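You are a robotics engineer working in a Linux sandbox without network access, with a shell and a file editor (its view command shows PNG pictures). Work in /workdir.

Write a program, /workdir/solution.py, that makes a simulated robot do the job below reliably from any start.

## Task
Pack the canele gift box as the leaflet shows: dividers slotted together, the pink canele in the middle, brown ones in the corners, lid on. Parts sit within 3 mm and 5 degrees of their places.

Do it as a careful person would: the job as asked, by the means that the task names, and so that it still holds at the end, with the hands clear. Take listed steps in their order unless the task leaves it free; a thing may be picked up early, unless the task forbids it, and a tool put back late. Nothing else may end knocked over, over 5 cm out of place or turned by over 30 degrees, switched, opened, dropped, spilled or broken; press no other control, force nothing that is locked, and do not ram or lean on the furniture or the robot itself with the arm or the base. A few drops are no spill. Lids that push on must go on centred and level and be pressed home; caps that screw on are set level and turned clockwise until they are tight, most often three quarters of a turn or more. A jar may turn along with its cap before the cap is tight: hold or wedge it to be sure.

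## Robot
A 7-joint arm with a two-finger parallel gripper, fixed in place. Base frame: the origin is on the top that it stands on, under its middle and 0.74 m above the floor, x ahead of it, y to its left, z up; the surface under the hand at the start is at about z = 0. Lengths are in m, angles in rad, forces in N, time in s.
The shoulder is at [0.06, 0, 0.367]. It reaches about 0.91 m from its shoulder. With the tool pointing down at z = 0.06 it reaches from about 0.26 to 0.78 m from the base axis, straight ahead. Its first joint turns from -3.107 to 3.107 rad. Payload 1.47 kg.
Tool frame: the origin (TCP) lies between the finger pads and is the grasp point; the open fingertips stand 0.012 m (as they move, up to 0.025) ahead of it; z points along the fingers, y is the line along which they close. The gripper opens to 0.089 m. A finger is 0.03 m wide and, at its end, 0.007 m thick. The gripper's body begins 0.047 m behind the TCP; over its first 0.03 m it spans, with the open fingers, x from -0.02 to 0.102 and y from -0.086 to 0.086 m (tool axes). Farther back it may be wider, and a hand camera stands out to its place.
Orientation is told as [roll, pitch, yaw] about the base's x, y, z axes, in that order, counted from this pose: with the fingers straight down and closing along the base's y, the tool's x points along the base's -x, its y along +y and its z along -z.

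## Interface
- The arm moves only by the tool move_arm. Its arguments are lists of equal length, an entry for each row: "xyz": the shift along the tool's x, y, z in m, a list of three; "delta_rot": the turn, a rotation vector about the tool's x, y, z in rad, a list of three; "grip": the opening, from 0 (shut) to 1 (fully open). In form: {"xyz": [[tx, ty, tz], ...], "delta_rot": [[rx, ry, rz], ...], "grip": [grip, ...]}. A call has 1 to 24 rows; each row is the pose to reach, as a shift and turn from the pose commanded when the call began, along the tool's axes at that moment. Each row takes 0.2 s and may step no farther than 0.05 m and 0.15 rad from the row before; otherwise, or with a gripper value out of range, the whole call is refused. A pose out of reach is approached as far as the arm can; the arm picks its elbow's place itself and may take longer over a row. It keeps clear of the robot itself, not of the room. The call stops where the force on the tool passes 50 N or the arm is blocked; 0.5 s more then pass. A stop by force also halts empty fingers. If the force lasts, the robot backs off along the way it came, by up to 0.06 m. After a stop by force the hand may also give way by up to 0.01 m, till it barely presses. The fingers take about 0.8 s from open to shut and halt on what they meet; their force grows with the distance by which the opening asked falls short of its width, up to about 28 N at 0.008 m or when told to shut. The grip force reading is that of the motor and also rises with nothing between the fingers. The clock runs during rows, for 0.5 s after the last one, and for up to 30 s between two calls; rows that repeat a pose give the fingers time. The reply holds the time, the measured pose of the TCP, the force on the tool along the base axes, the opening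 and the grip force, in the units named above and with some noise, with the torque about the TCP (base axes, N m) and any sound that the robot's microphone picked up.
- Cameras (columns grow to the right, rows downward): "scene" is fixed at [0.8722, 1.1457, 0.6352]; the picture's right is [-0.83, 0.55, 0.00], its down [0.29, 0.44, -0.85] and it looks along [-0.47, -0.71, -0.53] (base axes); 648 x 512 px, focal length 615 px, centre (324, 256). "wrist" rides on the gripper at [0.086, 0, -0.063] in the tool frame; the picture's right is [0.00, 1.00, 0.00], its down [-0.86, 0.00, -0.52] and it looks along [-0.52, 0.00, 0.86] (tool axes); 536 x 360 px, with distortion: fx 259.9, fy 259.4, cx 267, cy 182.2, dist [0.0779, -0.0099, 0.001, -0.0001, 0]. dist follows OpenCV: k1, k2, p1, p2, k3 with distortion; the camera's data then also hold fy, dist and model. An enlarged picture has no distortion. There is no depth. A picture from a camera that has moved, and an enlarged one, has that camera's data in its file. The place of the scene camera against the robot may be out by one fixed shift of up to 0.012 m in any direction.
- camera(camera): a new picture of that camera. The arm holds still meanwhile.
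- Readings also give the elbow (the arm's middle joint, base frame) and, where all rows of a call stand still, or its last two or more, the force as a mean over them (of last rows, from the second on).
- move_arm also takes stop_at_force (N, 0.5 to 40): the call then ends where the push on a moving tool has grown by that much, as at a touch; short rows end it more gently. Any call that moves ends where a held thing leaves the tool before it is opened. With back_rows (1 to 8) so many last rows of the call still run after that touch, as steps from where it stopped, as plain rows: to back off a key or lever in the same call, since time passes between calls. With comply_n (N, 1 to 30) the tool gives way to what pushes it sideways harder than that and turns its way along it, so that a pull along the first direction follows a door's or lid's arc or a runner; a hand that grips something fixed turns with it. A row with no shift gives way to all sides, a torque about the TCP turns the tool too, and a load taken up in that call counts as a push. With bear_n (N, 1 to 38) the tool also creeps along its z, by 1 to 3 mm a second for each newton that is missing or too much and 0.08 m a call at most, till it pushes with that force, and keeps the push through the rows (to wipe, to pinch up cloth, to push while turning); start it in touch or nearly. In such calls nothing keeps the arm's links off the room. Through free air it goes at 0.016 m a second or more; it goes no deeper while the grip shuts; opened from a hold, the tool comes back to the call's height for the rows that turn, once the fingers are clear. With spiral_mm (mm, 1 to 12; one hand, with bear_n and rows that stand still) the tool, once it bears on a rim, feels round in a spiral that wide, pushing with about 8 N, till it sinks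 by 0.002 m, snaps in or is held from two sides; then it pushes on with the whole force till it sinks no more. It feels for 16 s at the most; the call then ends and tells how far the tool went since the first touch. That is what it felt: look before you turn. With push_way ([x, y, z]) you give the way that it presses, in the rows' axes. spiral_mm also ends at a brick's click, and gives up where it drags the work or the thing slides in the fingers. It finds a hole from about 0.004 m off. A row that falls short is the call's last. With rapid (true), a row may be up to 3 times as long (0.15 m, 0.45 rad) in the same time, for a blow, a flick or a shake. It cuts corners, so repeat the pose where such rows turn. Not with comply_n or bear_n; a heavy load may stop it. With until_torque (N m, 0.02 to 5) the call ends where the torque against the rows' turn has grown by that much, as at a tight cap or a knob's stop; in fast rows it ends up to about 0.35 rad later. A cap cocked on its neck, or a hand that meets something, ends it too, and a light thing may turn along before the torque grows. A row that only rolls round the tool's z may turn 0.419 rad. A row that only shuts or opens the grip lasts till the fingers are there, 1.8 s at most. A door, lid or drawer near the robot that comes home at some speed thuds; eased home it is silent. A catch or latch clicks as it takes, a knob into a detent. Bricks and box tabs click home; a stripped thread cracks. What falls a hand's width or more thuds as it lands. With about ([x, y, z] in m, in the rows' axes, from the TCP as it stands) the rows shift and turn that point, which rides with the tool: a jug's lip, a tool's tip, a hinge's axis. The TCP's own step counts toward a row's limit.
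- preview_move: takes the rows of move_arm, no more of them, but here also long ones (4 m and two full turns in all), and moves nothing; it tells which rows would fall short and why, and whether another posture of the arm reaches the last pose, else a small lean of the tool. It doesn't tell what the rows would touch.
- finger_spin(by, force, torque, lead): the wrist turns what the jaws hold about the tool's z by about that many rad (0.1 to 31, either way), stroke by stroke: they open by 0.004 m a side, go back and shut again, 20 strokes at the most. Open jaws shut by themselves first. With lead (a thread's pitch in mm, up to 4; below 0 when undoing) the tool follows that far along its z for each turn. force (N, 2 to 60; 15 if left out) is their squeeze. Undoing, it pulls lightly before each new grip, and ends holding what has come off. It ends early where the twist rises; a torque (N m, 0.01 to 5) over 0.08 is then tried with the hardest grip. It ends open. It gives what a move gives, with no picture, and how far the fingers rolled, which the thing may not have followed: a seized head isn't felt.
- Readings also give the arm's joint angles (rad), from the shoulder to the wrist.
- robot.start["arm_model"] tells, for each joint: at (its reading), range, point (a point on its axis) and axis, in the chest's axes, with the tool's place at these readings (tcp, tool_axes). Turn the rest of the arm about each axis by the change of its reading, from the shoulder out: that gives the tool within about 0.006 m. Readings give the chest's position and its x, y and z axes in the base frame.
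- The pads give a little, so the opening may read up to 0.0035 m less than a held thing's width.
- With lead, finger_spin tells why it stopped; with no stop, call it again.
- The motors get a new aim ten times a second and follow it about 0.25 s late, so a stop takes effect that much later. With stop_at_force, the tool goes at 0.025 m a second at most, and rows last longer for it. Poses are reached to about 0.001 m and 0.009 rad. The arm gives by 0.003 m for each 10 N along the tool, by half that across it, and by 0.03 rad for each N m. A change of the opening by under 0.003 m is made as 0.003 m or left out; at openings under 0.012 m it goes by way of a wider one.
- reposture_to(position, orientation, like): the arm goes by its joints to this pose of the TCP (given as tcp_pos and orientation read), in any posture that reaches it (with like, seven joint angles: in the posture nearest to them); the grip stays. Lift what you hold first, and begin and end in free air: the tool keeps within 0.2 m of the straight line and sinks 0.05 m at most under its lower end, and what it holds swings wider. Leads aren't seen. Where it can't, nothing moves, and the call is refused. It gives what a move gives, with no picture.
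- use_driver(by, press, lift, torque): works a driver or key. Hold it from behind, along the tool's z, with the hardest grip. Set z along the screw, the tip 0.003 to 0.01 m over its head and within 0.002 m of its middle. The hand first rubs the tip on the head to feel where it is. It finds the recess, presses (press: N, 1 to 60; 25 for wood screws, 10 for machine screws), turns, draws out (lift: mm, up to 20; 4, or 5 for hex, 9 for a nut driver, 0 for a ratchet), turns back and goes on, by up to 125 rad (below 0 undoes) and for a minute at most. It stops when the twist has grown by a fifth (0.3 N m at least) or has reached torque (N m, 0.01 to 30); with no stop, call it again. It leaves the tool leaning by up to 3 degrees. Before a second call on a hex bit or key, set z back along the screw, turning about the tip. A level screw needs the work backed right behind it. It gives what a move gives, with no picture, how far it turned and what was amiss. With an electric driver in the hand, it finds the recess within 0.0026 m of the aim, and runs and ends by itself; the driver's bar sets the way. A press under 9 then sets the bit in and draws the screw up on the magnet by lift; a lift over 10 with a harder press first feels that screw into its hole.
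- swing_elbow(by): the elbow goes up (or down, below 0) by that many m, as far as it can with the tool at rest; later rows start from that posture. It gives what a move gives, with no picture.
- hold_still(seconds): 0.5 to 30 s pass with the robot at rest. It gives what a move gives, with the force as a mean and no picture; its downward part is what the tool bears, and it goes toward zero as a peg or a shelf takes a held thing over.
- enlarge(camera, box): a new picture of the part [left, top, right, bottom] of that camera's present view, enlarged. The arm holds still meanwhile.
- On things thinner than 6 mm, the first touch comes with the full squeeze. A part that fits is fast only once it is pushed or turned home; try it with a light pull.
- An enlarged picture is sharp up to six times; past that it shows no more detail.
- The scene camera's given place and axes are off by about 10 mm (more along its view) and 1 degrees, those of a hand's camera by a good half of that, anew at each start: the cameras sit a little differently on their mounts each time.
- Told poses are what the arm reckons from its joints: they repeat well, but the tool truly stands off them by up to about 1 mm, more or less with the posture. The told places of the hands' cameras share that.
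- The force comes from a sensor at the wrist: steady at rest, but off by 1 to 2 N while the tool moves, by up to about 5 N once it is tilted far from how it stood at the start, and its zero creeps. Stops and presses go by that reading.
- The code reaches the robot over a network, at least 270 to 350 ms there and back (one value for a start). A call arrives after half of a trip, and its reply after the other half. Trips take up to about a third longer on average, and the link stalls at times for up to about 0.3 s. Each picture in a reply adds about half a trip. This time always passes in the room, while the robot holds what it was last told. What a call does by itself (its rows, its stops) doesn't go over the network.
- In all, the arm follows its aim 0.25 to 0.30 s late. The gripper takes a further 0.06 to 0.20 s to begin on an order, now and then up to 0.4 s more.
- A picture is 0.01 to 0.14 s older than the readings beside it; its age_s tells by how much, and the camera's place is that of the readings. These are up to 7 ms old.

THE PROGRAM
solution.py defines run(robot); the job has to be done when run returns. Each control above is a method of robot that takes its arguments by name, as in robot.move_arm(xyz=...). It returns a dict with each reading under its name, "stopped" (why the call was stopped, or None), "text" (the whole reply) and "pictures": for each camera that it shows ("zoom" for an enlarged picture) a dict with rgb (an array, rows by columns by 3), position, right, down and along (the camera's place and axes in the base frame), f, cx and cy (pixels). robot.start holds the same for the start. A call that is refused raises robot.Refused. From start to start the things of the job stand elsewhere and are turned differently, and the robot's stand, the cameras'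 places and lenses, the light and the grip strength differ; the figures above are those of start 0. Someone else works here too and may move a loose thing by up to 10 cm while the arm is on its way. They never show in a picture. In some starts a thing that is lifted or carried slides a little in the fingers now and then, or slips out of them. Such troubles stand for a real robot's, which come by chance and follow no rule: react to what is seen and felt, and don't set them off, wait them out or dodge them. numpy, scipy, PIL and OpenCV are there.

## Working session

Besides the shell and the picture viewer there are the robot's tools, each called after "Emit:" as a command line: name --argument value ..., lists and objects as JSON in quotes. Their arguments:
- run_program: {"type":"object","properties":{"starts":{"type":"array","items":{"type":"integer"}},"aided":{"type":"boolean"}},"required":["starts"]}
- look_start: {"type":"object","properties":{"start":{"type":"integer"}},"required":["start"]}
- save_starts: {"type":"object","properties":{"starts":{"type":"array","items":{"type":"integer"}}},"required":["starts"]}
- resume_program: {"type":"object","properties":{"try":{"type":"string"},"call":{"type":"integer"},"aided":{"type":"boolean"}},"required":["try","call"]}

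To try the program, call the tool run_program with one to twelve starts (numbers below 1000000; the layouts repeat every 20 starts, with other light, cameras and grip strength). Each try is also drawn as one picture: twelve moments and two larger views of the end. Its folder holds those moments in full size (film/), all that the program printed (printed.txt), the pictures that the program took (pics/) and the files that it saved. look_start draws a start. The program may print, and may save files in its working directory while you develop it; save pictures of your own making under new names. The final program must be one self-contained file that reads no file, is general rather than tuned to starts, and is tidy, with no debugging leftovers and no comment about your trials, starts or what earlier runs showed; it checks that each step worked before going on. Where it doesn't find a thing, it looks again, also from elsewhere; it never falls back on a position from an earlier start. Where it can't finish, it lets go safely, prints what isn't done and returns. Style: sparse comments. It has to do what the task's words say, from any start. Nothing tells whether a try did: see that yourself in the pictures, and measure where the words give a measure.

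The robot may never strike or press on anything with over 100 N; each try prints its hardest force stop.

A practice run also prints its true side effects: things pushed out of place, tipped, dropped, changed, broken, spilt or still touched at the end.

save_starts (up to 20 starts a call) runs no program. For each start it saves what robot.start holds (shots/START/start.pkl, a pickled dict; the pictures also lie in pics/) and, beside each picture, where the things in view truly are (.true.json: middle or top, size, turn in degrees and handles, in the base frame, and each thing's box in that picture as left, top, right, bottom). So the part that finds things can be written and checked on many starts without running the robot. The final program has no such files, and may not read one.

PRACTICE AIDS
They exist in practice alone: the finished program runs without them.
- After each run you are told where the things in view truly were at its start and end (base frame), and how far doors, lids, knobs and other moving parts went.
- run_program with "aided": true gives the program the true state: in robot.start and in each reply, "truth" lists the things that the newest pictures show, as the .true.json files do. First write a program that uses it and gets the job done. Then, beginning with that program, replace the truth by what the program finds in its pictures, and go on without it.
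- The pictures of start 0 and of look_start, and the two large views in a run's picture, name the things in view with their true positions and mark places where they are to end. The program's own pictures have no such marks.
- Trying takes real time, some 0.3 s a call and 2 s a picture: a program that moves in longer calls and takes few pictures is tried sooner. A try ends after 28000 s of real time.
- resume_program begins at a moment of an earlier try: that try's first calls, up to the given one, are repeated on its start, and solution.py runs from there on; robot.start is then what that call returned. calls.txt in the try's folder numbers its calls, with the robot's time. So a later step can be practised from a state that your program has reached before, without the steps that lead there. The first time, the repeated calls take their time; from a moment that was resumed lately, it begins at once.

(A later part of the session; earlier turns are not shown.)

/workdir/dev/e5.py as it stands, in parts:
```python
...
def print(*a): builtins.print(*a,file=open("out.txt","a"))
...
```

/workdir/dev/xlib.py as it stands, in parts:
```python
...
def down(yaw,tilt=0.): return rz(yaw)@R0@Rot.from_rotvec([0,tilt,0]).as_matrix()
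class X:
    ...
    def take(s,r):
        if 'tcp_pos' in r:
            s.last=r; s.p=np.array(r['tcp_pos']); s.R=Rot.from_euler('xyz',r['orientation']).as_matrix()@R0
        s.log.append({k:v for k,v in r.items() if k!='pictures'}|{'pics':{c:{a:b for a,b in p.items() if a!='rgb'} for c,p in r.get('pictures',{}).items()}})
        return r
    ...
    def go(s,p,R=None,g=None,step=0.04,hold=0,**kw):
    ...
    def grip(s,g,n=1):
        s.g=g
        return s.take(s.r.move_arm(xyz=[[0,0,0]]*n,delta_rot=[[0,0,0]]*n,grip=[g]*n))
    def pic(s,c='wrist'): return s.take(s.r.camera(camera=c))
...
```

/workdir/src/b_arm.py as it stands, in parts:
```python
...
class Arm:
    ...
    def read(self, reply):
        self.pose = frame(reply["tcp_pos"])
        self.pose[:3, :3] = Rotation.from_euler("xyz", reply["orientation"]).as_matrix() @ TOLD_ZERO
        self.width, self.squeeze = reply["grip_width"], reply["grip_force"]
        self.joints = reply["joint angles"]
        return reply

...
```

Emit:
run_program --starts '[1]' --aided true

```text
start 1: the program ran to its end; ended at 697 s after 420 calls; force stops 0; side effects: none; picture: runs/014_start1/film.png
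truly, at the start (base frame, m): paulownia box middle [0.405, 0.373, 0.016], turned 83.0 degrees; box divider middle [0.414, 0.524, 0.023], turned -174.0 degrees; box divider middle [0.41, 0.557, 0.023], turned -174.0 degrees; box divider middle [0.407, 0.591, 0.023], turned -174.0 degrees; box divider middle [0.403, 0.625, 0.023], turned -174.0 degrees; plain canele middle [0.33, 0.045, 0.029], turned 21.0 degrees; plain canele middle [0.325, 0.13, 0.029], turned 107.0 degrees; plain canele middle [0.325, 0.205, 0.029], turned 124.0 degrees; plain canele middle [0.4, 0.055, 0.029], turned 141.0 degrees; matcha canele middle [0.4, 0.13, 0.029], turned 158.0 degrees; matcha canele middle [0.4, 0.205, 0.029], turned 175.0 degrees; matcha canele middle [0.475, 0.055, 0.029], turned -168.0 degrees; matcha canele middle [0.475, 0.13, 0.029], turned -151.0 degrees; berry canele middle [0.475, 0.205, 0.029], turned -134.0 degrees; wooden box lid middle [0.396, 0.768, 0.036], turned 178.0 degrees; canele box leaflet middle [0.158, 0.382, 0.133], turned 89.0 degrees
truly, at the end (base frame, m): paulownia box middle [0.405, 0.373, 0.016], turned 83.0 degrees; box divider middle [0.414, 0.524, 0.023], turned -174.0 degrees; box divider middle [0.41, 0.557, 0.023], turned -174.0 degrees; box divider middle [0.407, 0.591, 0.023], turned -174.0 degrees; box divider middle [0.403, 0.625, 0.023], turned -174.0 degrees; plain canele middle [0.33, 0.045, 0.029], turned 21.0 degrees; plain canele middle [0.325, 0.13, 0.029], turned 107.0 degrees; plain canele middle [0.325, 0.205, 0.029], turned 124.0 degrees; plain canele middle [0.4, 0.055, 0.029], turned 141.0 degrees; matcha canele middle [0.4, 0.13, 0.029], turned 158.0 degrees; matcha canele middle [0.4, 0.205, 0.029], turned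 175.0 degrees; matcha canele middle [0.475, 0.055, 0.029], turned -168.0 degrees; matcha canele middle [0.475, 0.13, 0.029], turned -151.0 degrees; berry canele middle [0.475, 0.205, 0.029], turned -134.0 degrees; wooden box lid middle [0.396, 0.768, 0.036], turned 178.0 degrees; canele box leaflet middle [0.158, 0.382, 0.133], turned 89.0 degrees
```

```bash
cd /workdir; python - <<'EOF'
import re,collections
L=open('runs/014_start1/out.txt').read().strip().split('\n')
by=collections.defaultdict(list)
for l in L:
    n,rest=l.split(' ',1); a,b,c=eval(rest.replace(') (','),('))
    by[n].append((a,b,c))
for n,v in by.items():
    print(n)
    print(' open ',' '.join('%.1f'%a[0] for a,b,c in v))
    print(' dt   ',' '.join('%4.1f'%a[2] for a,b,c in v))
    print(' close',' '.join('%.1f'%b[0] for a,b,c in v))
    print(' force',' '.join('%4.1f'%b[1] for a,b,c in v))
    print(' dt   ',' '.join('%4.1f'%b[2] for a,b,c in v))
    print(' hold ',' '.join('%.1f'%c[0] for a,b,c in v))
EOF
```

```text
still1
 open  43.2 43.2 43.2 43.2 43.2 43.2 43.2 43.2 43.2 43.2 43.2 43.2 43.2 43.2 43.2 43.2 43.2 43.2 43.2 43.2 43.2 43.2 43.2 43.2 43.2 43.2 43.2 43.2
 dt     1.6  1.6  1.5  1.6  1.6  1.6  1.4  1.4  1.3  1.4  1.6  1.5  1.4  1.6  1.3  1.6  1.8  1.6  1.4  1.4  1.4  1.4  1.6  1.5  1.7  1.6  1.5  1.5
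 close 32.4 32.4 32.4 32.4 32.4 32.4 32.4 32.4 32.4 32.4 32.4 32.4 32.4 32.4 32.4 32.4 32.4 32.4 32.4 32.4 32.4 32.4 32.4 32.4 32.4 32.4 32.4 32.4
 force  0.0  0.0  0.1  0.1  0.0  0.0  0.0  0.0  0.1  0.1  0.0  0.1  0.0  0.1  0.2  0.1  0.0  0.0  0.2  0.0  0.0  0.0  0.2  0.0  0.1  0.1  0.0  0.1
 dt     1.6  1.6  1.6  1.6  1.4  1.7  1.6  1.5  1.6  1.5  1.5  1.3  1.6  1.3  1.6  1.4  1.5  1.6  1.6  1.5  1.6  1.3  1.4  1.3  1.6  1.4  1.5  1.3
 hold  32.4 32.4 32.4 32.4 32.4 32.4 32.4 32.4 32.4 32.4 32.4 32.4 32.4 32.4 32.4 32.4 32.4 32.4 32.4 32.4 32.4 32.4 32.4 32.4 32.4 32.4 32.4 32.4
move1
 open  43.2 43.2 43.2 43.2 43.2 43.2 43.2 43.2 43.2 43.2 43.2 43.2 43.2 43.2 43.2 43.2 43.2 43.2 43.2 43.2 43.2 43.2 43.2 43.2 43.2 43.2 43.2 43.2
 dt     1.7  1.8  1.7  1.7  1.8  1.8  1.9  1.7  1.8  1.8  1.8  1.7  1.8  1.7  1.7  1.7  1.7  1.7  1.7  1.7  1.8  1.8  1.7  1.8  1.8  1.8  1.8  1.2
 close 32.4 32.4 32.4 32.4 32.4 32.4 32.4 32.4 32.4 32.4 32.4 32.4 32.4 32.4 32.4 32.0 32.0 32.0 32.0 32.0 32.0 32.0 32.0 32.0 32.0 32.0 32.0 32.4
 force  0.0  0.1  0.0  0.1  0.2  0.0  0.1  0.0  0.0  0.0  0.0  0.1  0.1  0.0  0.1  0.0  0.1  0.1  0.1  0.2  0.0  0.1  0.1  0.0  0.0  0.1  0.1  0.0
 dt     1.8  1.7  1.8  1.7  1.7  1.7  1.8  1.8  1.8  1.7  1.7  1.7  1.7  1.7  1.8  1.8  1.8  1.7  1.8  1.8  1.6  1.8  1.7  1.7  1.7  1.1  1.8  1.7
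 hold  32.4 32.4 32.4 32.4 32.4 32.4 32.4 32.4 32.4 32.4 32.4 32.4 32.4 32.4 32.4 32.0 32.0 32.0 32.0 32.0 32.0 32.0 32.0 32.0 32.0 32.0 32.0 32.4
still3
 open  43.2 43.2 43.2 43.2 43.2 43.2 43.2 43.2 43.2 43.2 43.2 43.2 43.2 43.2 43.2 43.2 43.2 43.2 43.2 43.2 43.2 43.2 43.2 43.2 43.2 43.2 43.2 43.2
 dt     1.4  1.4  1.4  1.4  1.4  1.7  1.6  1.3  1.3  1.4  1.5  1.4  1.6  1.7  1.4  1.5  1.7  1.4  1.4  1.3  1.6  1.7  1.6  1.6  1.6  1.6  1.6  1.3
 close 32.4 32.4 32.0 32.0 32.0 32.0 32.0 32.0 32.0 32.0 32.0 32.0 32.0 32.0 32.0 32.0 32.0 32.0 32.0 32.0 32.0 32.0 32.0 32.0 32.0 32.0 32.0 32.0
 force  0.0  0.1  0.0  0.0  0.1  0.2  0.1  0.1  0.0  0.1  0.1  0.0  0.0  0.2  0.1  0.0  0.0  0.0  0.1  0.1  0.1  0.1  0.0  0.0  0.1  0.1  0.0  0.0
 dt     1.9  2.0  2.0  2.1  1.8  1.8  1.8  2.0  1.8  1.8  2.0  1.9  2.2  1.8  1.7  1.8  2.0  2.1  2.0  1.8  1.7  2.2  1.8  2.0  2.1  1.8  1.9  2.0
 hold  32.4 32.4 32.0 32.0 32.0 32.0 32.0 32.0 32.0 32.0 32.0 32.0 32.0 32.0 32.0 32.0 32.0 32.0 32.0 32.0 32.0 32.0 32.0 32.0 32.0 32.0 32.0 32.0
move3
 open  43.2 43.2 43.2 43.2 43.2 43.2 43.2 43.2 43.2 43.2 43.2 43.2 43.2 43.2 43.2 43.2 43.2 43.2 43.2 43.2 43.2 43.2 43.2 43.2 43.2 43.2 43.2 43.2
 dt     1.8  1.7  1.7  1.7  1.8  1.7  1.7  1.7  1.7  1.7  1.7  1.8  1.7  1.7  1.1  1.7  1.8  1.9  1.8  1.2  1.7  1.7  1.7  1.7  1.8  1.8  1.7  1.7
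 close 32.0 32.0 32.0 32.0 32.0 32.0 32.0 32.4 32.4 32.4 32.4 32.0 32.0 32.4 32.4 32.4 32.4 32.4 32.4 32.4 32.4 32.4 32.4 32.4 32.4 32.4 32.4 32.0
 force  0.3  0.0  0.0  0.0  0.0  0.1  0.1  0.0  0.0  0.0  0.1  0.0  0.1  0.1  0.0  0.1  0.1  0.0  0.0  0.0  0.1  0.0  0.1  0.1  0.0  0.0  0.1  0.1
 dt     1.5  1.6  1.6  1.6  1.5  1.6  1.6  1.6  1.6  1.5  1.6  1.5  1.6  1.6  1.7  1.6  1.6  1.6  1.6  1.5  1.5  1.6  1.6  1.6  1.6  1.6  1.6  1.6
 hold  32.0 32.0 32.0 32.0 32.0 32.0 32.0 32.4 32.4 32.4 32.4 32.0 32.0 32.4 32.4 32.0 32.4 32.4 32.4 32.4 32.4 32.4 32.4 32.4 32.4 32.4 32.4 32.0
ramp
 open  43.2 42.8 42.8 42.8 42.8 42.8 42.8 42.8 42.8 42.8 42.8 42.8 42.8 42.8 42.8 42.8 42.8 42.8 42.8 42.8 42.8 42.8 42.8 42.8 42.8 42.8 42.8 42.8
 dt     1.4  1.4  1.4  1.6  1.6  1.3  1.3  1.4  1.6  1.4  1.3  1.6  1.3  1.3  1.3  1.4  1.4  1.3  1.6  1.5  1.4  1.4  1.4  1.6  1.4  1.3  1.4  1.6
 close 32.8 33.6 33.6 33.6 33.6 33.6 33.6 33.6 33.6 33.6 31.6 33.6 33.6 33.6 33.6 33.6 33.6 33.6 33.6 33.6 33.6 33.6 33.6 33.6 31.6 32.8 32.8 33.6
 force  0.1  0.0  0.0  0.1  0.0  0.0  0.2  0.0  0.0  0.0  0.1  0.0  0.0  0.1  0.1  0.0  0.1  0.1  0.0  0.1  0.0  0.1  0.0  0.0  0.0  0.0  0.1  0.0
 dt     3.2  3.1  3.1  3.1  3.1  3.2  3.2  3.1  3.2  3.3  3.4  3.1  3.2  3.2  3.2  3.1  3.1  3.2  3.3  3.1  3.3  3.2  3.1  3.1  3.3  3.3  3.4  3.2
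 hold  32.8 33.6 33.6 33.6 33.6 33.6 33.6 33.6 33.6 33.6 31.6 33.6 33.6 33.6 33.6 33.6 33.6 33.6 33.6 33.6 33.6 33.6 33.6 33.6 31.6 32.8 32.8 33.6
```

```bash
cd /workdir && cat > dev/exp_grip3.py <<'EOF'
def run(robot):
    x=X(robot)
    out=open('out.txt','w')
    x.go([x.p[0],x.p[1],0.36]); r=x.pic('scene')
    tr={tuple(t['centre']):t for t in robot.start['truth']+r['truth']}
    cs=[t for t in tr.values() if t['name'].endswith('canele') and t['tilt']<3]
    m=np.mean([t['centre'] for t in cs],0)
    R=down(-np.pi/2); x.go([m[0],m[1],0.36],R); R=down(-np.pi+0.001); x.go([m[0],m[1],0.2],R)
    def call(grips,dz=0.0,**kw):
        n=len(grips); t=x.last['clock']
        r=x.take(robot.move_arm(xyz=[[0,0,dz*(i+1)/n] for i in range(n)],delta_rot=[[0,0,0]]*n,grip=[g/88.8 for g in grips],**kw))
        return r['grip_width']*1000,r['grip_force'],r['clock']-t,r['stopped']
    S={'still1':([31],0),'still6':([31]*6,0),'move6':([31]*6,0.001),'deep':([30],0)}
    for t,style in zip(cs,('still1','still6','move6','deep','still6','move6','still1','deep','move6')):
        c=np.array(t['centre'][:2])
        x.go(np.r_[c,0.12],R,g=43/88.8)
        t=min([u for u in x.pic()['truth'] if u['name'].endswith('canele')],key=lambda u:np.linalg.norm(u['centre'][:2]-c))
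        c=np.array(t['centre'][:2])+[0.0004,0.0004]; z=t['centre'][2]-0.0185+0.0505
        x.go(np.r_[c,0.10],R); x.go(np.r_[c,z],R,step=0.02)
        g,dz=S[style]; res=[]
        for i in range(12):
            w,f,dt,st=call(g,dz); res.append('%.1f/%.1f(%.1f%s)'%(w,f,dt,'S' if st else ''))
            call([40],-dz)
            if f>8: break
        print(style,' '.join(res),file=out,flush=True)
        x.g=43/88.8; x.cp=x.p.copy(); x.go(np.r_[c,0.12])
EOF
cat dev/xlib.py dev/exp_grip3.py > solution.py
```

```text
(no output)
```

Emit:
run_program --starts '[1,3,5,7]' --aided true

```text
start 1: the program ran to its end; ended at 425 s after 243 calls; force stops 0; side effects: bite berry broken; picture: runs/015_start1/film.png
truly, at the start (base frame, m): paulownia box middle [0.405, 0.373, 0.016], turned 83.0 degrees; box divider middle [0.414, 0.524, 0.023], turned -174.0 degrees; box divider middle [0.41, 0.557, 0.023], turned -174.0 degrees; box divider middle [0.407, 0.591, 0.023], turned -174.0 degrees; box divider middle [0.403, 0.625, 0.023], turned -174.0 degrees; plain canele middle [0.33, 0.045, 0.029], turned 21.0 degrees; plain canele middle [0.325, 0.13, 0.029], turned 107.0 degrees; plain canele middle [0.325, 0.205, 0.029], turned 124.0 degrees; plain canele middle [0.4, 0.055, 0.029], turned 141.0 degrees; matcha canele middle [0.4, 0.13, 0.029], turned 158.0 degrees; matcha canele middle [0.4, 0.205, 0.029], turned 175.0 degrees; matcha canele middle [0.475, 0.055, 0.029], turned -168.0 degrees; matcha canele middle [0.475, 0.13, 0.029], turned -151.0 degrees; berry canele middle [0.475, 0.205, 0.029], turned -134.0 degrees; wooden box lid middle [0.396, 0.768, 0.036], turned 178.0 degrees; canele box leaflet middle [0.158, 0.382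, 0.133], turned 89.0 degrees
truly, at the end (base frame, m): paulownia box middle [0.405, 0.373, 0.016], turned 83.0 degrees; box divider middle [0.414, 0.524, 0.023], turned -174.0 degrees; box divider middle [0.41, 0.557, 0.023], turned -174.0 degrees; box divider middle [0.407, 0.591, 0.023], turned -174.0 degrees; box divider middle [0.403, 0.625, 0.023], turned -174.0 degrees; plain canele middle [0.33, 0.045, 0.029], turned 21.0 degrees; plain canele middle [0.325, 0.131, 0.029], turned 107.0 degrees; plain canele middle [0.325, 0.206, 0.029], turned 125.0 degrees; plain canele middle [0.4, 0.056, 0.029], turned 141.0 degrees; matcha canele middle [0.4, 0.13, 0.029], turned 158.0 degrees; matcha canele middle [0.401, 0.206, 0.029], turned 174.0 degrees; matcha canele middle [0.475, 0.055, 0.029], turned -168.0 degrees; matcha canele middle [0.441, 0.168, 0.029], turned -153.0 degrees; berry canele middle [0.475, 0.205, 0.029], turned -135.0 degrees; wooden box lid middle [0.396, 0.768, 0.036], turned 178.0 degrees; canele board middle [0.4, 0.13, 0.005], turned 90.0 degrees

start 3: the program ran to its end; ended at 454 s after 265 calls; force stops 0; side effects: bite matcha broken; picture: runs/015_start3/film.png
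truly, at the start (base frame, m): paulownia box middle [0.392, 0.363, 0.016], turned 92.0 degrees; box divider middle [0.4, 0.524, 0.023], turned -180.0 degrees; box divider middle [0.4, 0.558, 0.023], turned -180.0 degrees; box divider middle [0.4, 0.592, 0.023], turned -180.0 degrees; box divider middle [0.4, 0.626, 0.023], turned -180.0 degrees; plain canele middle [0.325, 0.055, 0.029], turned 90.0 degrees; plain canele middle [0.325, 0.13, 0.029], turned 107.0 degrees; plain canele middle [0.325, 0.205, 0.029], turned 124.0 degrees; plain canele middle [0.4, 0.055, 0.029], turned 141.0 degrees; matcha canele middle [0.4, 0.13, 0.029], turned 158.0 degrees; matcha canele middle [0.4, 0.205, 0.029], turned 175.0 degrees; matcha canele middle [0.467, 0.019, 0.029], turned 25.0 degrees; matcha canele middle [0.475, 0.13, 0.029], turned -151.0 degrees; berry canele middle [0.475, 0.205, 0.029], turned -134.0 degrees; wooden box lid middle [0.351, 0.786, 0.036], turned -166.0 degrees; canele box leaflet middle [0.157, 0.421, 0.133], turned 90.0 degrees
truly, at the end (base frame, m): paulownia box middle [0.392, 0.363, 0.016], turned 92.0 degrees; box divider middle [0.4, 0.524, 0.023], turned -180.0 degrees; box divider middle [0.4, 0.558, 0.023], turned -180.0 degrees; box divider middle [0.4, 0.592, 0.023], turned -180.0 degrees; box divider middle [0.4, 0.626, 0.023], turned -180.0 degrees; plain canele middle [0.325, 0.055, 0.029], turned 90.0 degrees; plain canele middle [0.325, 0.131, 0.029], turned 107.0 degrees; plain canele middle [0.326, 0.206, 0.029], turned 124.0 degrees; plain canele middle [0.4, 0.055, 0.029], turned 141.0 degrees; matcha canele middle [0.385, 0.105, 0.029], turned 158.0 degrees; matcha canele middle [0.401, 0.206, 0.029], turned 175.0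 degrees; matcha canele middle [0.467, 0.02, 0.029], turned 24.0 degrees; matcha canele middle [0.475, 0.13, 0.029], turned -151.0 degrees; berry canele middle [0.476, 0.205, 0.029], turned -135.0 degrees; wooden box lid middle [0.351, 0.786, 0.036], turned -166.0 degrees; canele board middle [0.4, 0.13, 0.005], turned 90.0 degrees

start 5: the program ran to its end; ended at 408 s after 243 calls; force stops 0; side effects: none; picture: runs/015_start5/film.png
truly, at the start (base frame, m): paulownia box middle [0.364, 0.336, 0.016], turned 99.0 degrees; box divider middle [0.35, 0.474, 0.023], turned -180.0 degrees; box divider middle [0.35, 0.508, 0.023], turned -180.0 degrees; box divider middle [0.35, 0.542, 0.023], turned -180.0 degrees; box divider middle [0.35, 0.576, 0.023], turned -180.0 degrees; plain canele middle [0.275, 0.005, 0.029], turned 90.0 degrees; plain canele middle [0.275, 0.08, 0.029], turned 107.0 degrees; plain canele middle [0.275, 0.155, 0.029], turned 124.0 degrees; plain canele middle [0.35, 0.005, 0.029], turned 141.0 degrees; matcha canele middle [0.35, 0.08, 0.029], turned 158.0 degrees; matcha canele middle [0.356, 0.183, 0.029], turned 40.0 degrees; matcha canele middle [0.419, -0.022, 0.029], turned -79.0 degrees; matcha canele middle [0.425, 0.08, 0.029], turned -151.0 degrees; berry canele middle [0.425, 0.155, 0.029], turned -134.0 degrees; wooden box lid middle [0.315, 0.73, 0.036], turned -77.0 degrees; canele box leaflet middle [0.118, 0.38, 0.133], turned 89.0 degrees
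truly, at the end (base frame, m): paulownia box middle [0.364, 0.336, 0.016], turned 99.0 degrees; box divider middle [0.35, 0.474, 0.023], turned -180.0 degrees; box divider middle [0.35, 0.508, 0.023], turned -180.0 degrees; box divider middle [0.35, 0.542, 0.023], turned -180.0 degrees; box divider middle [0.35, 0.576, 0.023], turned -180.0 degrees; plain canele middle [0.276, 0.006, 0.029], turned 90.0 degrees; plain canele middle [0.275, 0.081, 0.029], turned 107.0 degrees; plain canele middle [0.276, 0.155, 0.029], turned 124.0 degrees; plain canele middle [0.35, 0.006, 0.029], turned 141.0 degrees; matcha canele middle [0.35, 0.081, 0.029], turned 158.0 degrees; matcha canele middle [0.357, 0.183, 0.029], turned 41.0 degrees; matcha canele middle [0.419, -0.022, 0.029], turned -78.0 degrees; matcha canele middle [0.425, 0.08, 0.029], turned -151.0 degrees; berry canele middle [0.425, 0.155, 0.029], turned -135.0 degrees; wooden box lid middle [0.315, 0.73, 0.036], turned -77.0 degrees; canele board middle [0.35, 0.08, 0.005], turned 90.0 degrees

start 7: the program ran to its end; ended at 386 s after 229 calls; force stops 0; side effects: none; picture: runs/015_start7/film.png
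truly, at the start (base frame, m): paulownia box middle [0.354, 0.384, 0.016], turned 80.0 degrees; box divider middle [0.364, 0.526, 0.023], turned -179.0 degrees; box divider middle [0.363, 0.56, 0.023], turned -179.0 degrees; box divider middle [0.362, 0.594, 0.023], turned -179.0 degrees; box divider middle [0.361, 0.628, 0.023], turned -179.0 degrees; plain canele middle [0.275, 0.055, 0.029], turned 90.0 degrees; plain canele middle [0.275, 0.13, 0.029], turned 107.0 degrees; plain canele middle [0.275, 0.205, 0.029], turned 124.0 degrees; plain canele middle [0.35, 0.055, 0.029], turned 141.0 degrees; matcha canele middle [0.35, 0.13, 0.029], turned 158.0 degrees; matcha canele middle [0.35, 0.205, 0.029], turned 175.0 degrees; matcha canele middle [0.425, 0.055, 0.029], turned -168.0 degrees; matcha canele middle [0.425, 0.13, 0.029], turned -151.0 degrees; berry canele middle [0.425, 0.205, 0.029], turned -134.0 degrees; wooden box lid middle [0.274, 0.785, 0.036], turned 22.0 degrees; canele board middle [0.35, 0.13, 0.005], turned 90.0 degrees
truly, at the end (base frame, m): paulownia box middle [0.354, 0.384, 0.016], turned 80.0 degrees; box divider middle [0.364, 0.526, 0.023], turned -179.0 degrees; box divider middle [0.363, 0.56, 0.023], turned -179.0 degrees; box divider middle [0.362, 0.594, 0.023], turned -179.0 degrees; box divider middle [0.361, 0.628, 0.023], turned -179.0 degrees; plain canele middle [0.275, 0.055, 0.029], turned 90.0 degrees; plain canele middle [0.275, 0.13, 0.029], turned 107.0 degrees; plain canele middle [0.276, 0.205, 0.029], turned 125.0 degrees; plain canele middle [0.35, 0.056, 0.029], turned 140.0 degrees; matcha canele middle [0.35, 0.13, 0.029], turned 158.0 degrees; matcha canele middle [0.351, 0.204, 0.029], turned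 174.0 degrees; matcha canele middle [0.425, 0.054, 0.029], turned -168.0 degrees; matcha canele middle [0.422, 0.129, 0.029], turned -151.0 degrees; berry canele middle [0.426, 0.205, 0.029], turned -135.0 degrees; wooden box lid middle [0.274, 0.785, 0.036], turned 22.0 degrees; canele board middle [0.35, 0.13, 0.005], turned 90.0 degrees
```

```bash
cd /workdir; cat runs/015_*/out.txt | sort
```

```text
deep 30.0/0.1(1.6) 30.0/0.2(1.3) 30.0/0.0(1.6) 30.0/0.1(1.5) 30.0/0.2(1.6) 30.0/0.0(1.4) 30.0/0.1(1.5) 30.0/0.1(1.6) 30.0/0.1(1.3) 30.0/0.1(1.3) 30.0/0.1(1.4) 30.0/0.1(1.6)
deep 31.9/6.9(1.2) 31.9/6.8(1.7) 31.9/6.6(1.5) 31.9/6.4(1.3) 31.9/6.9(1.8) 31.9/5.5(2.3) 31.9/6.3(1.3) 31.9/6.8(1.5) 31.9/6.1(1.4) 31.9/5.5(2.1) 31.9/6.3(1.4) 31.9/7.0(1.3)
deep 32.0/3.5(1.6) 32.0/5.0(1.3) 32.0/6.2(1.8) 32.0/4.4(1.7) 32.0/4.8(1.3) 32.0/5.5(1.5) 32.4/3.7(1.5) 32.0/5.2(1.3) 32.0/5.3(1.5) 32.0/6.4(1.9) 32.0/4.7(1.3) 32.0/4.6(1.3)
deep 32.1/6.2(2.1) 32.1/6.8(1.4) 32.1/6.9(1.7) 32.1/6.5(1.5) 32.1/6.7(1.4) 32.1/6.9(1.7) 32.1/5.7(2.3) 32.1/6.6(1.8) 32.1/6.9(1.3) 32.1/6.9(1.3) 32.1/7.4(1.8) 32.1/7.5(1.8)
deep 32.4/3.8(1.8) 32.4/4.9(1.3) 32.4/5.5(1.4) 32.4/5.2(1.6) 32.4/5.1(1.6) 32.4/4.8(1.3) 32.4/6.0(1.6) 32.4/5.7(1.3) 32.4/5.3(1.6) 32.4/5.0(1.7) 32.4/5.7(1.4) 32.4/5.3(1.6)
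deep 32.4/4.5(1.3) 32.0/4.5(1.3) 32.0/5.4(1.7) 32.0/6.6(1.5) 32.4/3.8(1.6) 32.0/5.1(1.6) 32.0/5.5(1.8) 32.0/7.3(1.5) 32.0/6.7(2.0) 32.0/4.5(1.4) 32.0/5.0(1.6) 31.6/10.2(1.3)
deep 32.4/5.6(2.2) 32.4/6.6(1.2) 32.4/6.1(1.3) 32.4/6.9(1.3) 32.4/6.6(1.3) 32.4/6.2(1.5) 32.4/6.6(1.3) 32.4/6.3(1.5) 32.4/6.4(1.5) 32.4/6.1(1.3) 32.4/5.9(1.3) 32.4/6.7(1.3)
deep 32.4/7.4(2.1) 32.4/6.3(2.0) 32.4/6.6(1.5) 32.4/6.8(1.3) 32.4/6.9(1.5) 32.4/6.4(1.3) 32.4/7.3(1.3) 32.4/6.9(1.5) 32.4/6.9(1.3) 32.4/7.1(1.3) 32.4/6.3(1.4) 32.4/6.5(1.4)
move6 31.5/2.1(2.3) 31.5/2.0(2.3) 30.9/0.1(2.1S) 31.2/0.1(2.3) 31.2/0.1(2.5) 31.2/0.5(2.4) 31.2/0.0(2.5) 31.2/0.0(2.5) 31.2/0.1(2.3) 31.2/0.1(2.3) 31.2/0.0(2.3) 31.2/0.0(2.3)
move6 31.6/3.0(2.3) 32.0/0.5(2.2S) 31.2/0.6(2.4) 31.6/0.4(2.3) 31.6/0.1(2.3) 31.6/0.0(2.3) 31.6/0.2(2.6) 31.6/0.1(2.4) 31.6/0.1(2.3) 31.6/0.1(2.4) 31.6/0.0(2.9) 31.6/0.0(2.5)
move6 31.7/2.2(2.5) 31.7/2.4(2.6) 31.7/2.7(2.4) 31.7/2.7(2.3) 31.7/0.6(2.0S) 31.9/0.6(2.3) 31.2/0.9(2.2) 31.7/0.9(3.1) 31.7/1.3(2.6) 31.7/1.0(2.3) 31.2/1.0(2.2) 31.7/1.2(2.8)
move6 32.0/2.0(2.7) 32.0/2.1(2.3) 31.6/2.6(2.5) 30.4/0.0(2.1S) 30.8/0.1(2.3) 30.8/0.1(2.5) 30.8/0.0(2.3) 30.8/0.0(2.3) 30.8/0.3(2.4) 30.8/0.2(2.3) 30.8/0.1(2.8) 30.8/0.0(2.6)
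move6 32.4/4.4(2.3) 32.4/3.1(2.4) 31.7/0.3(2.9S) 32.4/3.4(2.3S) 37.9/0.0(3.0) 32.4/2.9(2.9S) 31.9/1.6(2.0S) 35.5/1.7(2.3S) 32.4/2.9(2.3) 33.6/2.3(2.2S) 32.4/3.4(2.1S) 32.4/3.2(2.3)
move6 32.4/4.8(2.5) 32.8/3.9(2.4) 32.4/5.1(2.8) 32.8/3.1(2.6) 32.8/4.7(2.5) 32.8/3.1(2.5) 32.4/4.7(2.6) 32.8/3.4(2.4) 32.8/3.8(2.5S) 32.4/2.8(2.4) 32.4/2.9(2.4) 32.4/2.9(2.6)
move6 32.4/4.9(2.5) 32.9/3.5(2.4) 32.4/5.1(2.3) 32.4/5.3(2.3) 32.9/3.5(2.3) 32.9/4.4(2.5) 32.4/5.2(2.3) 32.9/3.5(2.3) 32.4/4.3(2.5) 32.4/5.3(2.3) 32.9/3.6(2.2) 32.4/4.8(2.3)
move6 32.7/3.7(2.3) 32.4/5.0(2.6) 32.7/3.5(2.3) 32.4/5.0(2.8) 32.7/3.7(2.3) 32.4/5.0(2.7) 32.7/2.9(2.3) 32.4/5.2(2.5) 32.7/3.5(2.3) 32.4/5.2(2.5) 32.7/3.8(2.3) 32.4/5.0(2.7)
move6 32.7/3.8(2.5) 32.4/4.8(2.5) 32.7/3.3(2.4) 32.4/5.1(2.5) 32.7/3.3(2.6) 32.4/5.7(2.3) 32.7/3.9(2.3) 32.7/4.0(2.5S) 32.7/2.3(2.3S) 32.4/3.9(2.5) 32.7/2.8(2.3S) 32.4/3.3(2.4)
move6 32.8/3.8(2.5) 32.8/3.0(2.3) 32.4/3.9(3.1) 32.4/3.2(2.3) 32.4/3.5(2.6) 32.4/2.6(2.3) 32.4/3.2(2.6) 32.4/2.7(2.3) 32.4/3.1(2.5) 32.4/2.2(2.5) 32.4/2.2(2.6) 32.4/2.1(2.4)
move6 32.8/3.9(2.4) 32.8/3.1(2.4) 32.4/4.2(2.6) 32.8/3.0(2.3) 32.4/3.3(2.5S) 32.0/2.3(2.6) 31.6/0.1(2.4S) 31.6/1.3(2.4) 31.6/0.8(2.4) 31.6/1.5(2.5) 31.6/0.7(2.4) 31.6/2.1(2.4)
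move6 32.8/3.9(2.5) 32.4/4.1(2.3) 32.8/3.8(2.4) 32.4/4.7(2.3) 32.8/3.8(2.3) 32.8/2.7(2.5) 32.4/4.5(2.4) 32.8/3.8(2.4) 32.8/2.9(2.3) 32.8/3.4(2.2) 32.4/4.1(2.9) 32.8/2.9(2.5)
still1 30.0/21.3(2.3S)
still1 30.7/21.7(2.3)
still1 31.5/9.9(1.3)
still1 32.4/2.2(1.9) 32.4/2.9(1.6) 32.4/2.9(1.3) 32.4/3.4(1.3) 32.4/2.9(1.6) 32.0/3.0(2.0) 32.0/2.5(1.3) 32.0/2.0(1.3) 31.6/1.3(2.1S) 32.0/1.0(1.5) 31.6/1.5(1.3) 31.6/0.8(1.3)
still1 32.4/2.8(1.6) 32.4/2.7(1.6) 32.0/2.9(1.4) 32.0/2.6(1.4) 32.0/2.9(1.5) 32.0/3.2(1.4) 32.0/2.9(1.4) 32.0/2.6(1.5) 32.0/2.2(1.5) 32.0/2.6(1.6) 32.0/2.6(1.4) 32.0/2.8(1.4)
still1 32.4/4.5(1.5) 32.4/5.2(1.3) 32.4/4.0(1.4) 32.4/4.9(1.3) 32.4/4.8(1.3) 32.4/5.0(1.3) 32.4/4.8(1.6) 32.4/5.5(1.3) 32.9/3.9(1.3) 32.9/4.8(1.4) 32.4/5.1(1.2) 32.4/5.2(1.3)
still1 32.4/4.9(1.4) 32.4/5.1(1.2) 32.7/4.0(1.3) 32.4/5.7(1.5) 32.4/9.6(1.3)
still1 32.8/2.4(1.6) 32.8/0.0(2.2) 31.6/0.7(1.4) 31.6/1.0(1.3) 31.6/1.0(1.5) 31.6/1.4(1.4) 31.6/1.3(1.4) 31.6/1.5(1.3) 31.6/0.9(1.6) 31.6/2.0(1.4) 31.6/1.3(1.4) 31.6/1.9(1.5)
still6 31.5/1.3(2.2S) 31.5/0.8(2.3) 31.5/1.3(2.3) 31.5/0.9(2.3) 31.5/1.9(2.4) 31.5/1.0(2.3) 31.5/1.3(2.2) 31.5/0.4(2.3) 31.5/1.7(2.5) 31.5/0.7(2.3) 31.5/1.7(2.3) 31.5/0.7(2.4)
still6 31.6/2.5(3.3S) 31.2/0.1(2.3S) 31.2/0.1(2.4) 31.2/0.1(2.4) 31.2/0.2(2.3) 31.2/0.0(2.5) 31.2/0.1(2.4) 31.2/0.1(2.6) 31.2/0.0(2.3) 31.2/0.2(2.3) 31.2/0.0(2.6) 31.2/0.0(2.6)
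still6 31.9/2.2(2.3) 31.9/2.3(2.3) 31.9/2.3(2.5) 31.9/2.6(2.3) 31.9/2.5(2.5) 31.9/2.7(2.3) 31.9/2.6(2.6) 31.9/2.8(2.5) 31.9/2.3(2.3) 31.9/2.8(2.4) 31.9/2.7(2.7) 31.9/2.5(2.2)
still6 32.0/1.3(3.1S) 31.6/1.9(2.3) 31.6/1.2(2.3S) 31.6/2.1(2.3) 32.0/1.5(2.6) 31.6/1.9(2.6) 32.0/0.8(2.8) 31.6/1.8(2.5) 32.0/0.7(2.3) 31.6/1.4(2.3) 32.0/0.6(2.6) 31.6/1.5(2.6)
still6 32.0/3.0(2.4) 32.0/2.9(2.4) 32.0/2.7(2.3) 32.0/3.1(2.4) 32.0/2.7(2.3) 32.0/2.9(2.3) 32.0/2.5(2.4) 32.0/2.7(2.4) 32.0/2.8(2.6) 32.0/2.3(2.3) 32.0/2.5(2.3) 32.0/3.0(2.5)
still6 32.0/3.2(2.7) 32.0/2.6(2.4) 32.0/2.6(2.5) 32.0/2.6(2.6) 32.0/2.7(2.5) 32.0/2.6(2.4) 32.0/2.7(2.4) 32.0/3.1(2.5) 32.0/2.9(2.3) 32.0/3.1(2.4) 32.0/2.3(2.6) 32.0/3.0(2.5)
still6 32.4/4.4(2.3) 32.4/3.4(2.5) 32.4/5.0(2.5) 32.4/3.3(2.5) 32.4/4.4(2.5) 32.4/2.9(2.3) 32.4/4.5(2.5) 32.4/3.3(2.3) 32.4/4.8(2.3) 32.4/3.7(2.3) 32.4/4.8(2.7) 32.4/3.3(2.3)
still6 32.4/5.0(2.7) 32.4/4.0(2.3) 32.4/5.1(2.3) 32.4/3.6(2.4) 32.4/5.0(2.3) 32.4/3.4(2.3) 32.4/3.3(2.9S) 32.4/2.8(2.6) 32.4/2.9(2.4) 32.4/2.5(2.3) 34.5/1.9(2.2S) 34.5/1.7(2.5S)
```

```bash
cd /workdir; grep -h -i "stop" runs/015_*/calls.txt | cut -c1-260 | head -8; head -12 runs/015_start1/calls.txt | cut -c1-200; grep -h "left the tool" runs/012_start1/out.txt | cut -c1-420
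cat > dev/exp_grip4.py <<'EOF'
def run(robot):
    x=X(robot)
    out=open('out.txt','w')
    x.go([x.p[0],x.p[1],0.36]); r=x.pic('scene')
    tr={tuple(t['centre']):t for t in robot.start['truth']+r['truth']}
    cs=[t for t in tr.values() if t['name'].endswith('canele') and t['tilt']<3]
    m=np.mean([t['centre'] for t in cs],0)
    R=down(-np.pi/2); x.go([m[0],m[1],0.36],R); R=down(-np.pi+0.001); x.go([m[0],m[1],0.2],R)
    def call(g):
        t=x.last['clock']; r=x.grip(g/88.8)
        return r['grip_width']*1000,r['grip_force'],r['clock']-t,r['stopped']
    for t,style in zip(cs,('shallow','d30.0','d29.5','d30.0','shallow','d29.5','d30.0','shallow','d30.0')):
        c=np.array(t['centre'][:2])
        x.go(np.r_[c,0.12],R,g=43/88.8)
        t=min([u for u in x.pic()['truth'] if u['name'].endswith('canele')],key=lambda u:np.linalg.norm(u['centre'][:2]-c))
        c=np.array(t['centre'][:2])+[0.0004,0.0004]; z=t['centre'][2]-0.0185+0.0505
        x.go(np.r_[c,0.10],R); x.go(np.r_[c,z],R,step=0.02)
        res=[]
        if style=='shallow':
            for g in (33.2,32.8,32.4,32.0):
                w,f,dt,st=call(g); res.append('[%.1f:%.1f/%.1f]'%(g,w,f)); call(37)
                if f>1.0: break
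        else: g=float(style[1:])
        for i in range(14):
            w,f,dt,st=call(g); res.append('%.1f/%.1f(%.1f%s)'%(w,f,dt,'S' if st else ''))
            call(37)
        print(style,t['name'][:2],' '.join(res),file=out,flush=True)
        x.g=43/88.8; x.go(np.r_[c,0.12])
EOF
cat dev/xlib.py dev/exp_grip4.py > solution.py
```

```text
1 1.2 s move_arm
2 1.6 s camera
3 5.3 s move_arm
4 8.7 s move_arm
5 10.4 s move_arm
6 10.8 s camera
7 12.2 s move_arm
8 13.6 s move_arm
9 15.9 s move_arm
10 17.5 s move_arm
11 19.0 s move_arm
12 20.8 s move_arm
   293 move t502 [330.   44.7  61.1] F[0.1, 0.7, 0.4] w32.8/32.0 g1.3 q3=-1.81  ('stopped in row 1: the held thing left the tool; the commanded pose is now the measured one', ['stopped in row 1: the held thing left the tool; the commanded pose is now the measured one'])
```

Emit:
run_program --starts '[1,3,9,10]' --aided true

```text
start 1: the program ran to its end; ended at 461 s after 319 calls; force stops 0; side effects: bite berry broken; picture: runs/016_start1/film.png
truly, at the start (base frame, m): paulownia box middle [0.405, 0.373, 0.016], turned 83.0 degrees; box divider middle [0.414, 0.524, 0.023], turned -174.0 degrees; box divider middle [0.41, 0.557, 0.023], turned -174.0 degrees; box divider middle [0.407, 0.591, 0.023], turned -174.0 degrees; box divider middle [0.403, 0.625, 0.023], turned -174.0 degrees; plain canele middle [0.33, 0.045, 0.029], turned 21.0 degrees; plain canele middle [0.325, 0.13, 0.029], turned 107.0 degrees; plain canele middle [0.325, 0.205, 0.029], turned 124.0 degrees; plain canele middle [0.4, 0.055, 0.029], turned 141.0 degrees; matcha canele middle [0.4, 0.13, 0.029], turned 158.0 degrees; matcha canele middle [0.4, 0.205, 0.029], turned 175.0 degrees; matcha canele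 middle [0.475, 0.055, 0.029], turned -168.0 degrees; matcha canele middle [0.475, 0.13, 0.029], turned -151.0 degrees; berry canele middle [0.475, 0.205, 0.029], turned -134.0 degrees; wooden box lid middle [0.396, 0.768, 0.036], turned 178.0 degrees; canele box leaflet middle [0.158, 0.382, 0.133], turned 89.0 degrees
truly, at the end (base frame, m): paulownia box middle [0.405, 0.373, 0.016], turned 83.0 degrees; box divider middle [0.414, 0.524, 0.023], turned -174.0 degrees; box divider middle [0.41, 0.557, 0.023], turned -174.0 degrees; box divider middle [0.407, 0.591, 0.023], turned -174.0 degrees; box divider middle [0.403, 0.625, 0.023], turned -174.0 degrees; plain canele middle [0.329, 0.046, 0.029], turned 21.0 degrees; plain canele middle [0.324, 0.13, 0.029], turned 106.0 degrees; plain canele middle [0.325, 0.205, 0.029], turned 124.0 degrees; plain canele middle [0.4, 0.055, 0.029], turned 140.0 degrees; matcha canele middle [0.4, 0.13, 0.029], turned 159.0 degrees; matcha canele middle [0.4, 0.205, 0.029], turned 175.0 degrees; matcha canele middle [0.474, 0.055, 0.029], turned -167.0 degrees; matcha canele middle [0.475, 0.13, 0.029], turned -151.0 degrees; berry canele middle [0.475, 0.205, 0.029], turned -135.0 degrees; wooden box lid middle [0.396, 0.768, 0.036], turned 178.0 degrees; canele board middle [0.4, 0.13, 0.005], turned 90.0 degrees

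start 3: the program ran to its end; ended at 446 s after 315 calls; force stops 0; side effects: none; picture: runs/016_start3/film.png
truly, at the start (base frame, m): paulownia box middle [0.392, 0.363, 0.016], turned 92.0 degrees; box divider middle [0.4, 0.524, 0.023], turned -180.0 degrees; box divider middle [0.4, 0.558, 0.023], turned -180.0 degrees; box divider middle [0.4, 0.592, 0.023], turned -180.0 degrees; box divider middle [0.4, 0.626, 0.023], turned -180.0 degrees; plain canele middle [0.325, 0.055, 0.029], turned 90.0 degrees; plain canele middle [0.325, 0.13, 0.029], turned 107.0 degrees; plain canele middle [0.325, 0.205, 0.029], turned 124.0 degrees; plain canele middle [0.4, 0.055, 0.029], turned 141.0 degrees; matcha canele middle [0.4, 0.13, 0.029], turned 158.0 degrees; matcha canele middle [0.4, 0.205, 0.029], turned 175.0 degrees; matcha canele middle [0.467, 0.019, 0.029], turned 25.0 degrees; matcha canele middle [0.475, 0.13, 0.029], turned -151.0 degrees; berry canele middle [0.475, 0.205, 0.029], turned -134.0 degrees; wooden box lid middle [0.351, 0.786, 0.036], turned -166.0 degrees; canele box leaflet middle [0.157, 0.421, 0.133], turned 90.0 degrees
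truly, at the end (base frame, m): paulownia box middle [0.392, 0.363, 0.016], turned 92.0 degrees; box divider middle [0.4, 0.524, 0.023], turned -180.0 degrees; box divider middle [0.4, 0.558, 0.023], turned -180.0 degrees; box divider middle [0.4, 0.592, 0.023], turned -180.0 degrees; box divider middle [0.4, 0.626, 0.023], turned -180.0 degrees; plain canele middle [0.325, 0.055, 0.029], turned 90.0 degrees; plain canele middle [0.324, 0.13, 0.029], turned 106.0 degrees; plain canele middle [0.325, 0.205, 0.029], turned 124.0 degrees; plain canele middle [0.4, 0.055, 0.029], turned 140.0 degrees; matcha canele middle [0.4, 0.13, 0.029], turned 159.0 degrees; matcha canele middle [0.4, 0.206, 0.029], turned 175.0 degrees; matcha canele middle [0.467, 0.02, 0.029], turned 24.0 degrees; matcha canele middle [0.475, 0.13, 0.029], turned -151.0 degrees; berry canele middle [0.475, 0.206, 0.029], turned -135.0 degrees; wooden box lid middle [0.351, 0.786, 0.036], turned -166.0 degrees; canele board middle [0.4, 0.13, 0.005], turned 90.0 degrees

start 9: the program ran to its end; ended at 433 s after 319 calls; force stops 0; side effects: none; picture: runs/016_start9/film.png
truly, at the start (base frame, m): paulownia box middle [0.371, 0.325, 0.016], turned 86.0 degrees; box divider middle [0.367, 0.477, 0.023], turned -179.0 degrees; box divider middle [0.367, 0.511, 0.023], turned -179.0 degrees; box divider middle [0.366, 0.545, 0.023], turned -179.0 degrees; box divider middle [0.365, 0.579, 0.023], turned -179.0 degrees; plain canele middle [0.274, -0.015, 0.029], turned 77.0 degrees; plain canele middle [0.275, 0.08, 0.029], turned 107.0 degrees; plain canele middle [0.275, 0.155, 0.029], turned 124.0 degrees; plain canele middle [0.35, 0.005, 0.029], turned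 141.0 degrees; matcha canele middle [0.35, 0.08, 0.029], turned 158.0 degrees; matcha canele middle [0.35, 0.155, 0.029], turned 175.0 degrees; matcha canele middle [0.425, 0.005, 0.029], turned -168.0 degrees; matcha canele middle [0.425, 0.08, 0.029], turned -151.0 degrees; berry canele middle [0.425, 0.155, 0.029], turned -134.0 degrees; wooden box lid middle [0.441, 0.733, 0.036], turned -87.0 degrees; canele board middle [0.35, 0.08, 0.005], turned 90.0 degrees
truly, at the end (base frame, m): paulownia box middle [0.371, 0.325, 0.016], turned 86.0 degrees; box divider middle [0.367, 0.477, 0.023], turned -179.0 degrees; box divider middle [0.367, 0.511, 0.023], turned -179.0 degrees; box divider middle [0.366, 0.545, 0.023], turned -179.0 degrees; box divider middle [0.365, 0.579, 0.023], turned -179.0 degrees; plain canele middle [0.272, -0.015, 0.029], turned 76.0 degrees; plain canele middle [0.275, 0.081, 0.029], turned 106.0 degrees; plain canele middle [0.274, 0.156, 0.029], turned 124.0 degrees; plain canele middle [0.35, 0.005, 0.029], turned 141.0 degrees; matcha canele middle [0.348, 0.08, 0.029], turned 159.0 degrees; matcha canele middle [0.35, 0.155, 0.029], turned 175.0 degrees; matcha canele middle [0.425, 0.005, 0.029], turned -168.0 degrees; matcha canele middle [0.425, 0.081, 0.029], turned -151.0 degrees; berry canele middle [0.425, 0.156, 0.029], turned -135.0 degrees; wooden box lid middle [0.441, 0.733, 0.036], turned -87.0 degrees; canele board middle [0.35, 0.08, 0.005], turned 90.0 degrees

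start 10: the program ran to its end; ended at 429 s after 317 calls; force stops 0; side effects: none; picture: runs/016_start10/film.png
truly, at the start (base frame, m): paulownia box middle [0.462, 0.313, 0.016], turned 95.0 degrees; box divider middle [0.436, 0.475, 0.023], turned 172.0 degrees; box divider middle [0.441, 0.509, 0.023], turned 172.0 degrees; box divider middle [0.445, 0.542, 0.023], turned 172.0 degrees; box divider middle [0.45, 0.576, 0.023], turned 172.0 degrees; plain canele middle [0.375, 0.005, 0.029], turned 90.0 degrees; plain canele middle [0.375, 0.08, 0.029], turned 107.0 degrees; plain canele middle [0.375, 0.155, 0.029], turned 124.0 degrees; plain canele middle [0.45, 0.005, 0.029], turned 141.0 degrees; matcha canele middle [0.45, 0.08, 0.029], turned 158.0 degrees; matcha canele middle [0.45, 0.155, 0.029], turned 175.0 degrees; matcha canele middle [0.524, -0.024, 0.029], turned -21.0 degrees; matcha canele middle [0.525, 0.08, 0.029], turned -151.0 degrees; berry canele middle [0.525, 0.155, 0.029], turned -134.0 degrees; wooden box lid middle [0.423, 0.749, 0.036], turned 52.0 degrees; canele box leaflet middle [0.212, 0.391, 0.133], turned 89.0 degrees
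truly, at the end (base frame, m): paulownia box middle [0.462, 0.313, 0.016], turned 95.0 degrees; box divider middle [0.436, 0.475, 0.023], turned 172.0 degrees; box divider middle [0.441, 0.509, 0.023], turned 172.0 degrees; box divider middle [0.445, 0.542, 0.023], turned 172.0 degrees; box divider middle [0.45, 0.576, 0.023], turned 172.0 degrees; plain canele middle [0.374, 0.006, 0.029], turned 90.0 degrees; plain canele middle [0.393, 0.11, 0.029], turned 108.0 degrees; plain canele middle [0.375, 0.155, 0.029], turned 124.0 degrees; plain canele middle [0.45, 0.006, 0.029], turned 140.0 degrees; matcha canele middle [0.45, 0.08, 0.029], turned 158.0 degrees; matcha canele middle [0.45, 0.156, 0.029], turned 175.0 degrees; matcha canele middle [0.524, -0.024, 0.029], turned -20.0 degrees; matcha canele middle [0.525, 0.08, 0.029], turned -151.0 degrees; berry canele middle [0.525, 0.155, 0.029], turned -135.0 degrees; wooden box lid middle [0.423, 0.749, 0.036], turned 52.0 degrees; canele board middle [0.45, 0.08, 0.005], turned 90.0 degrees
```

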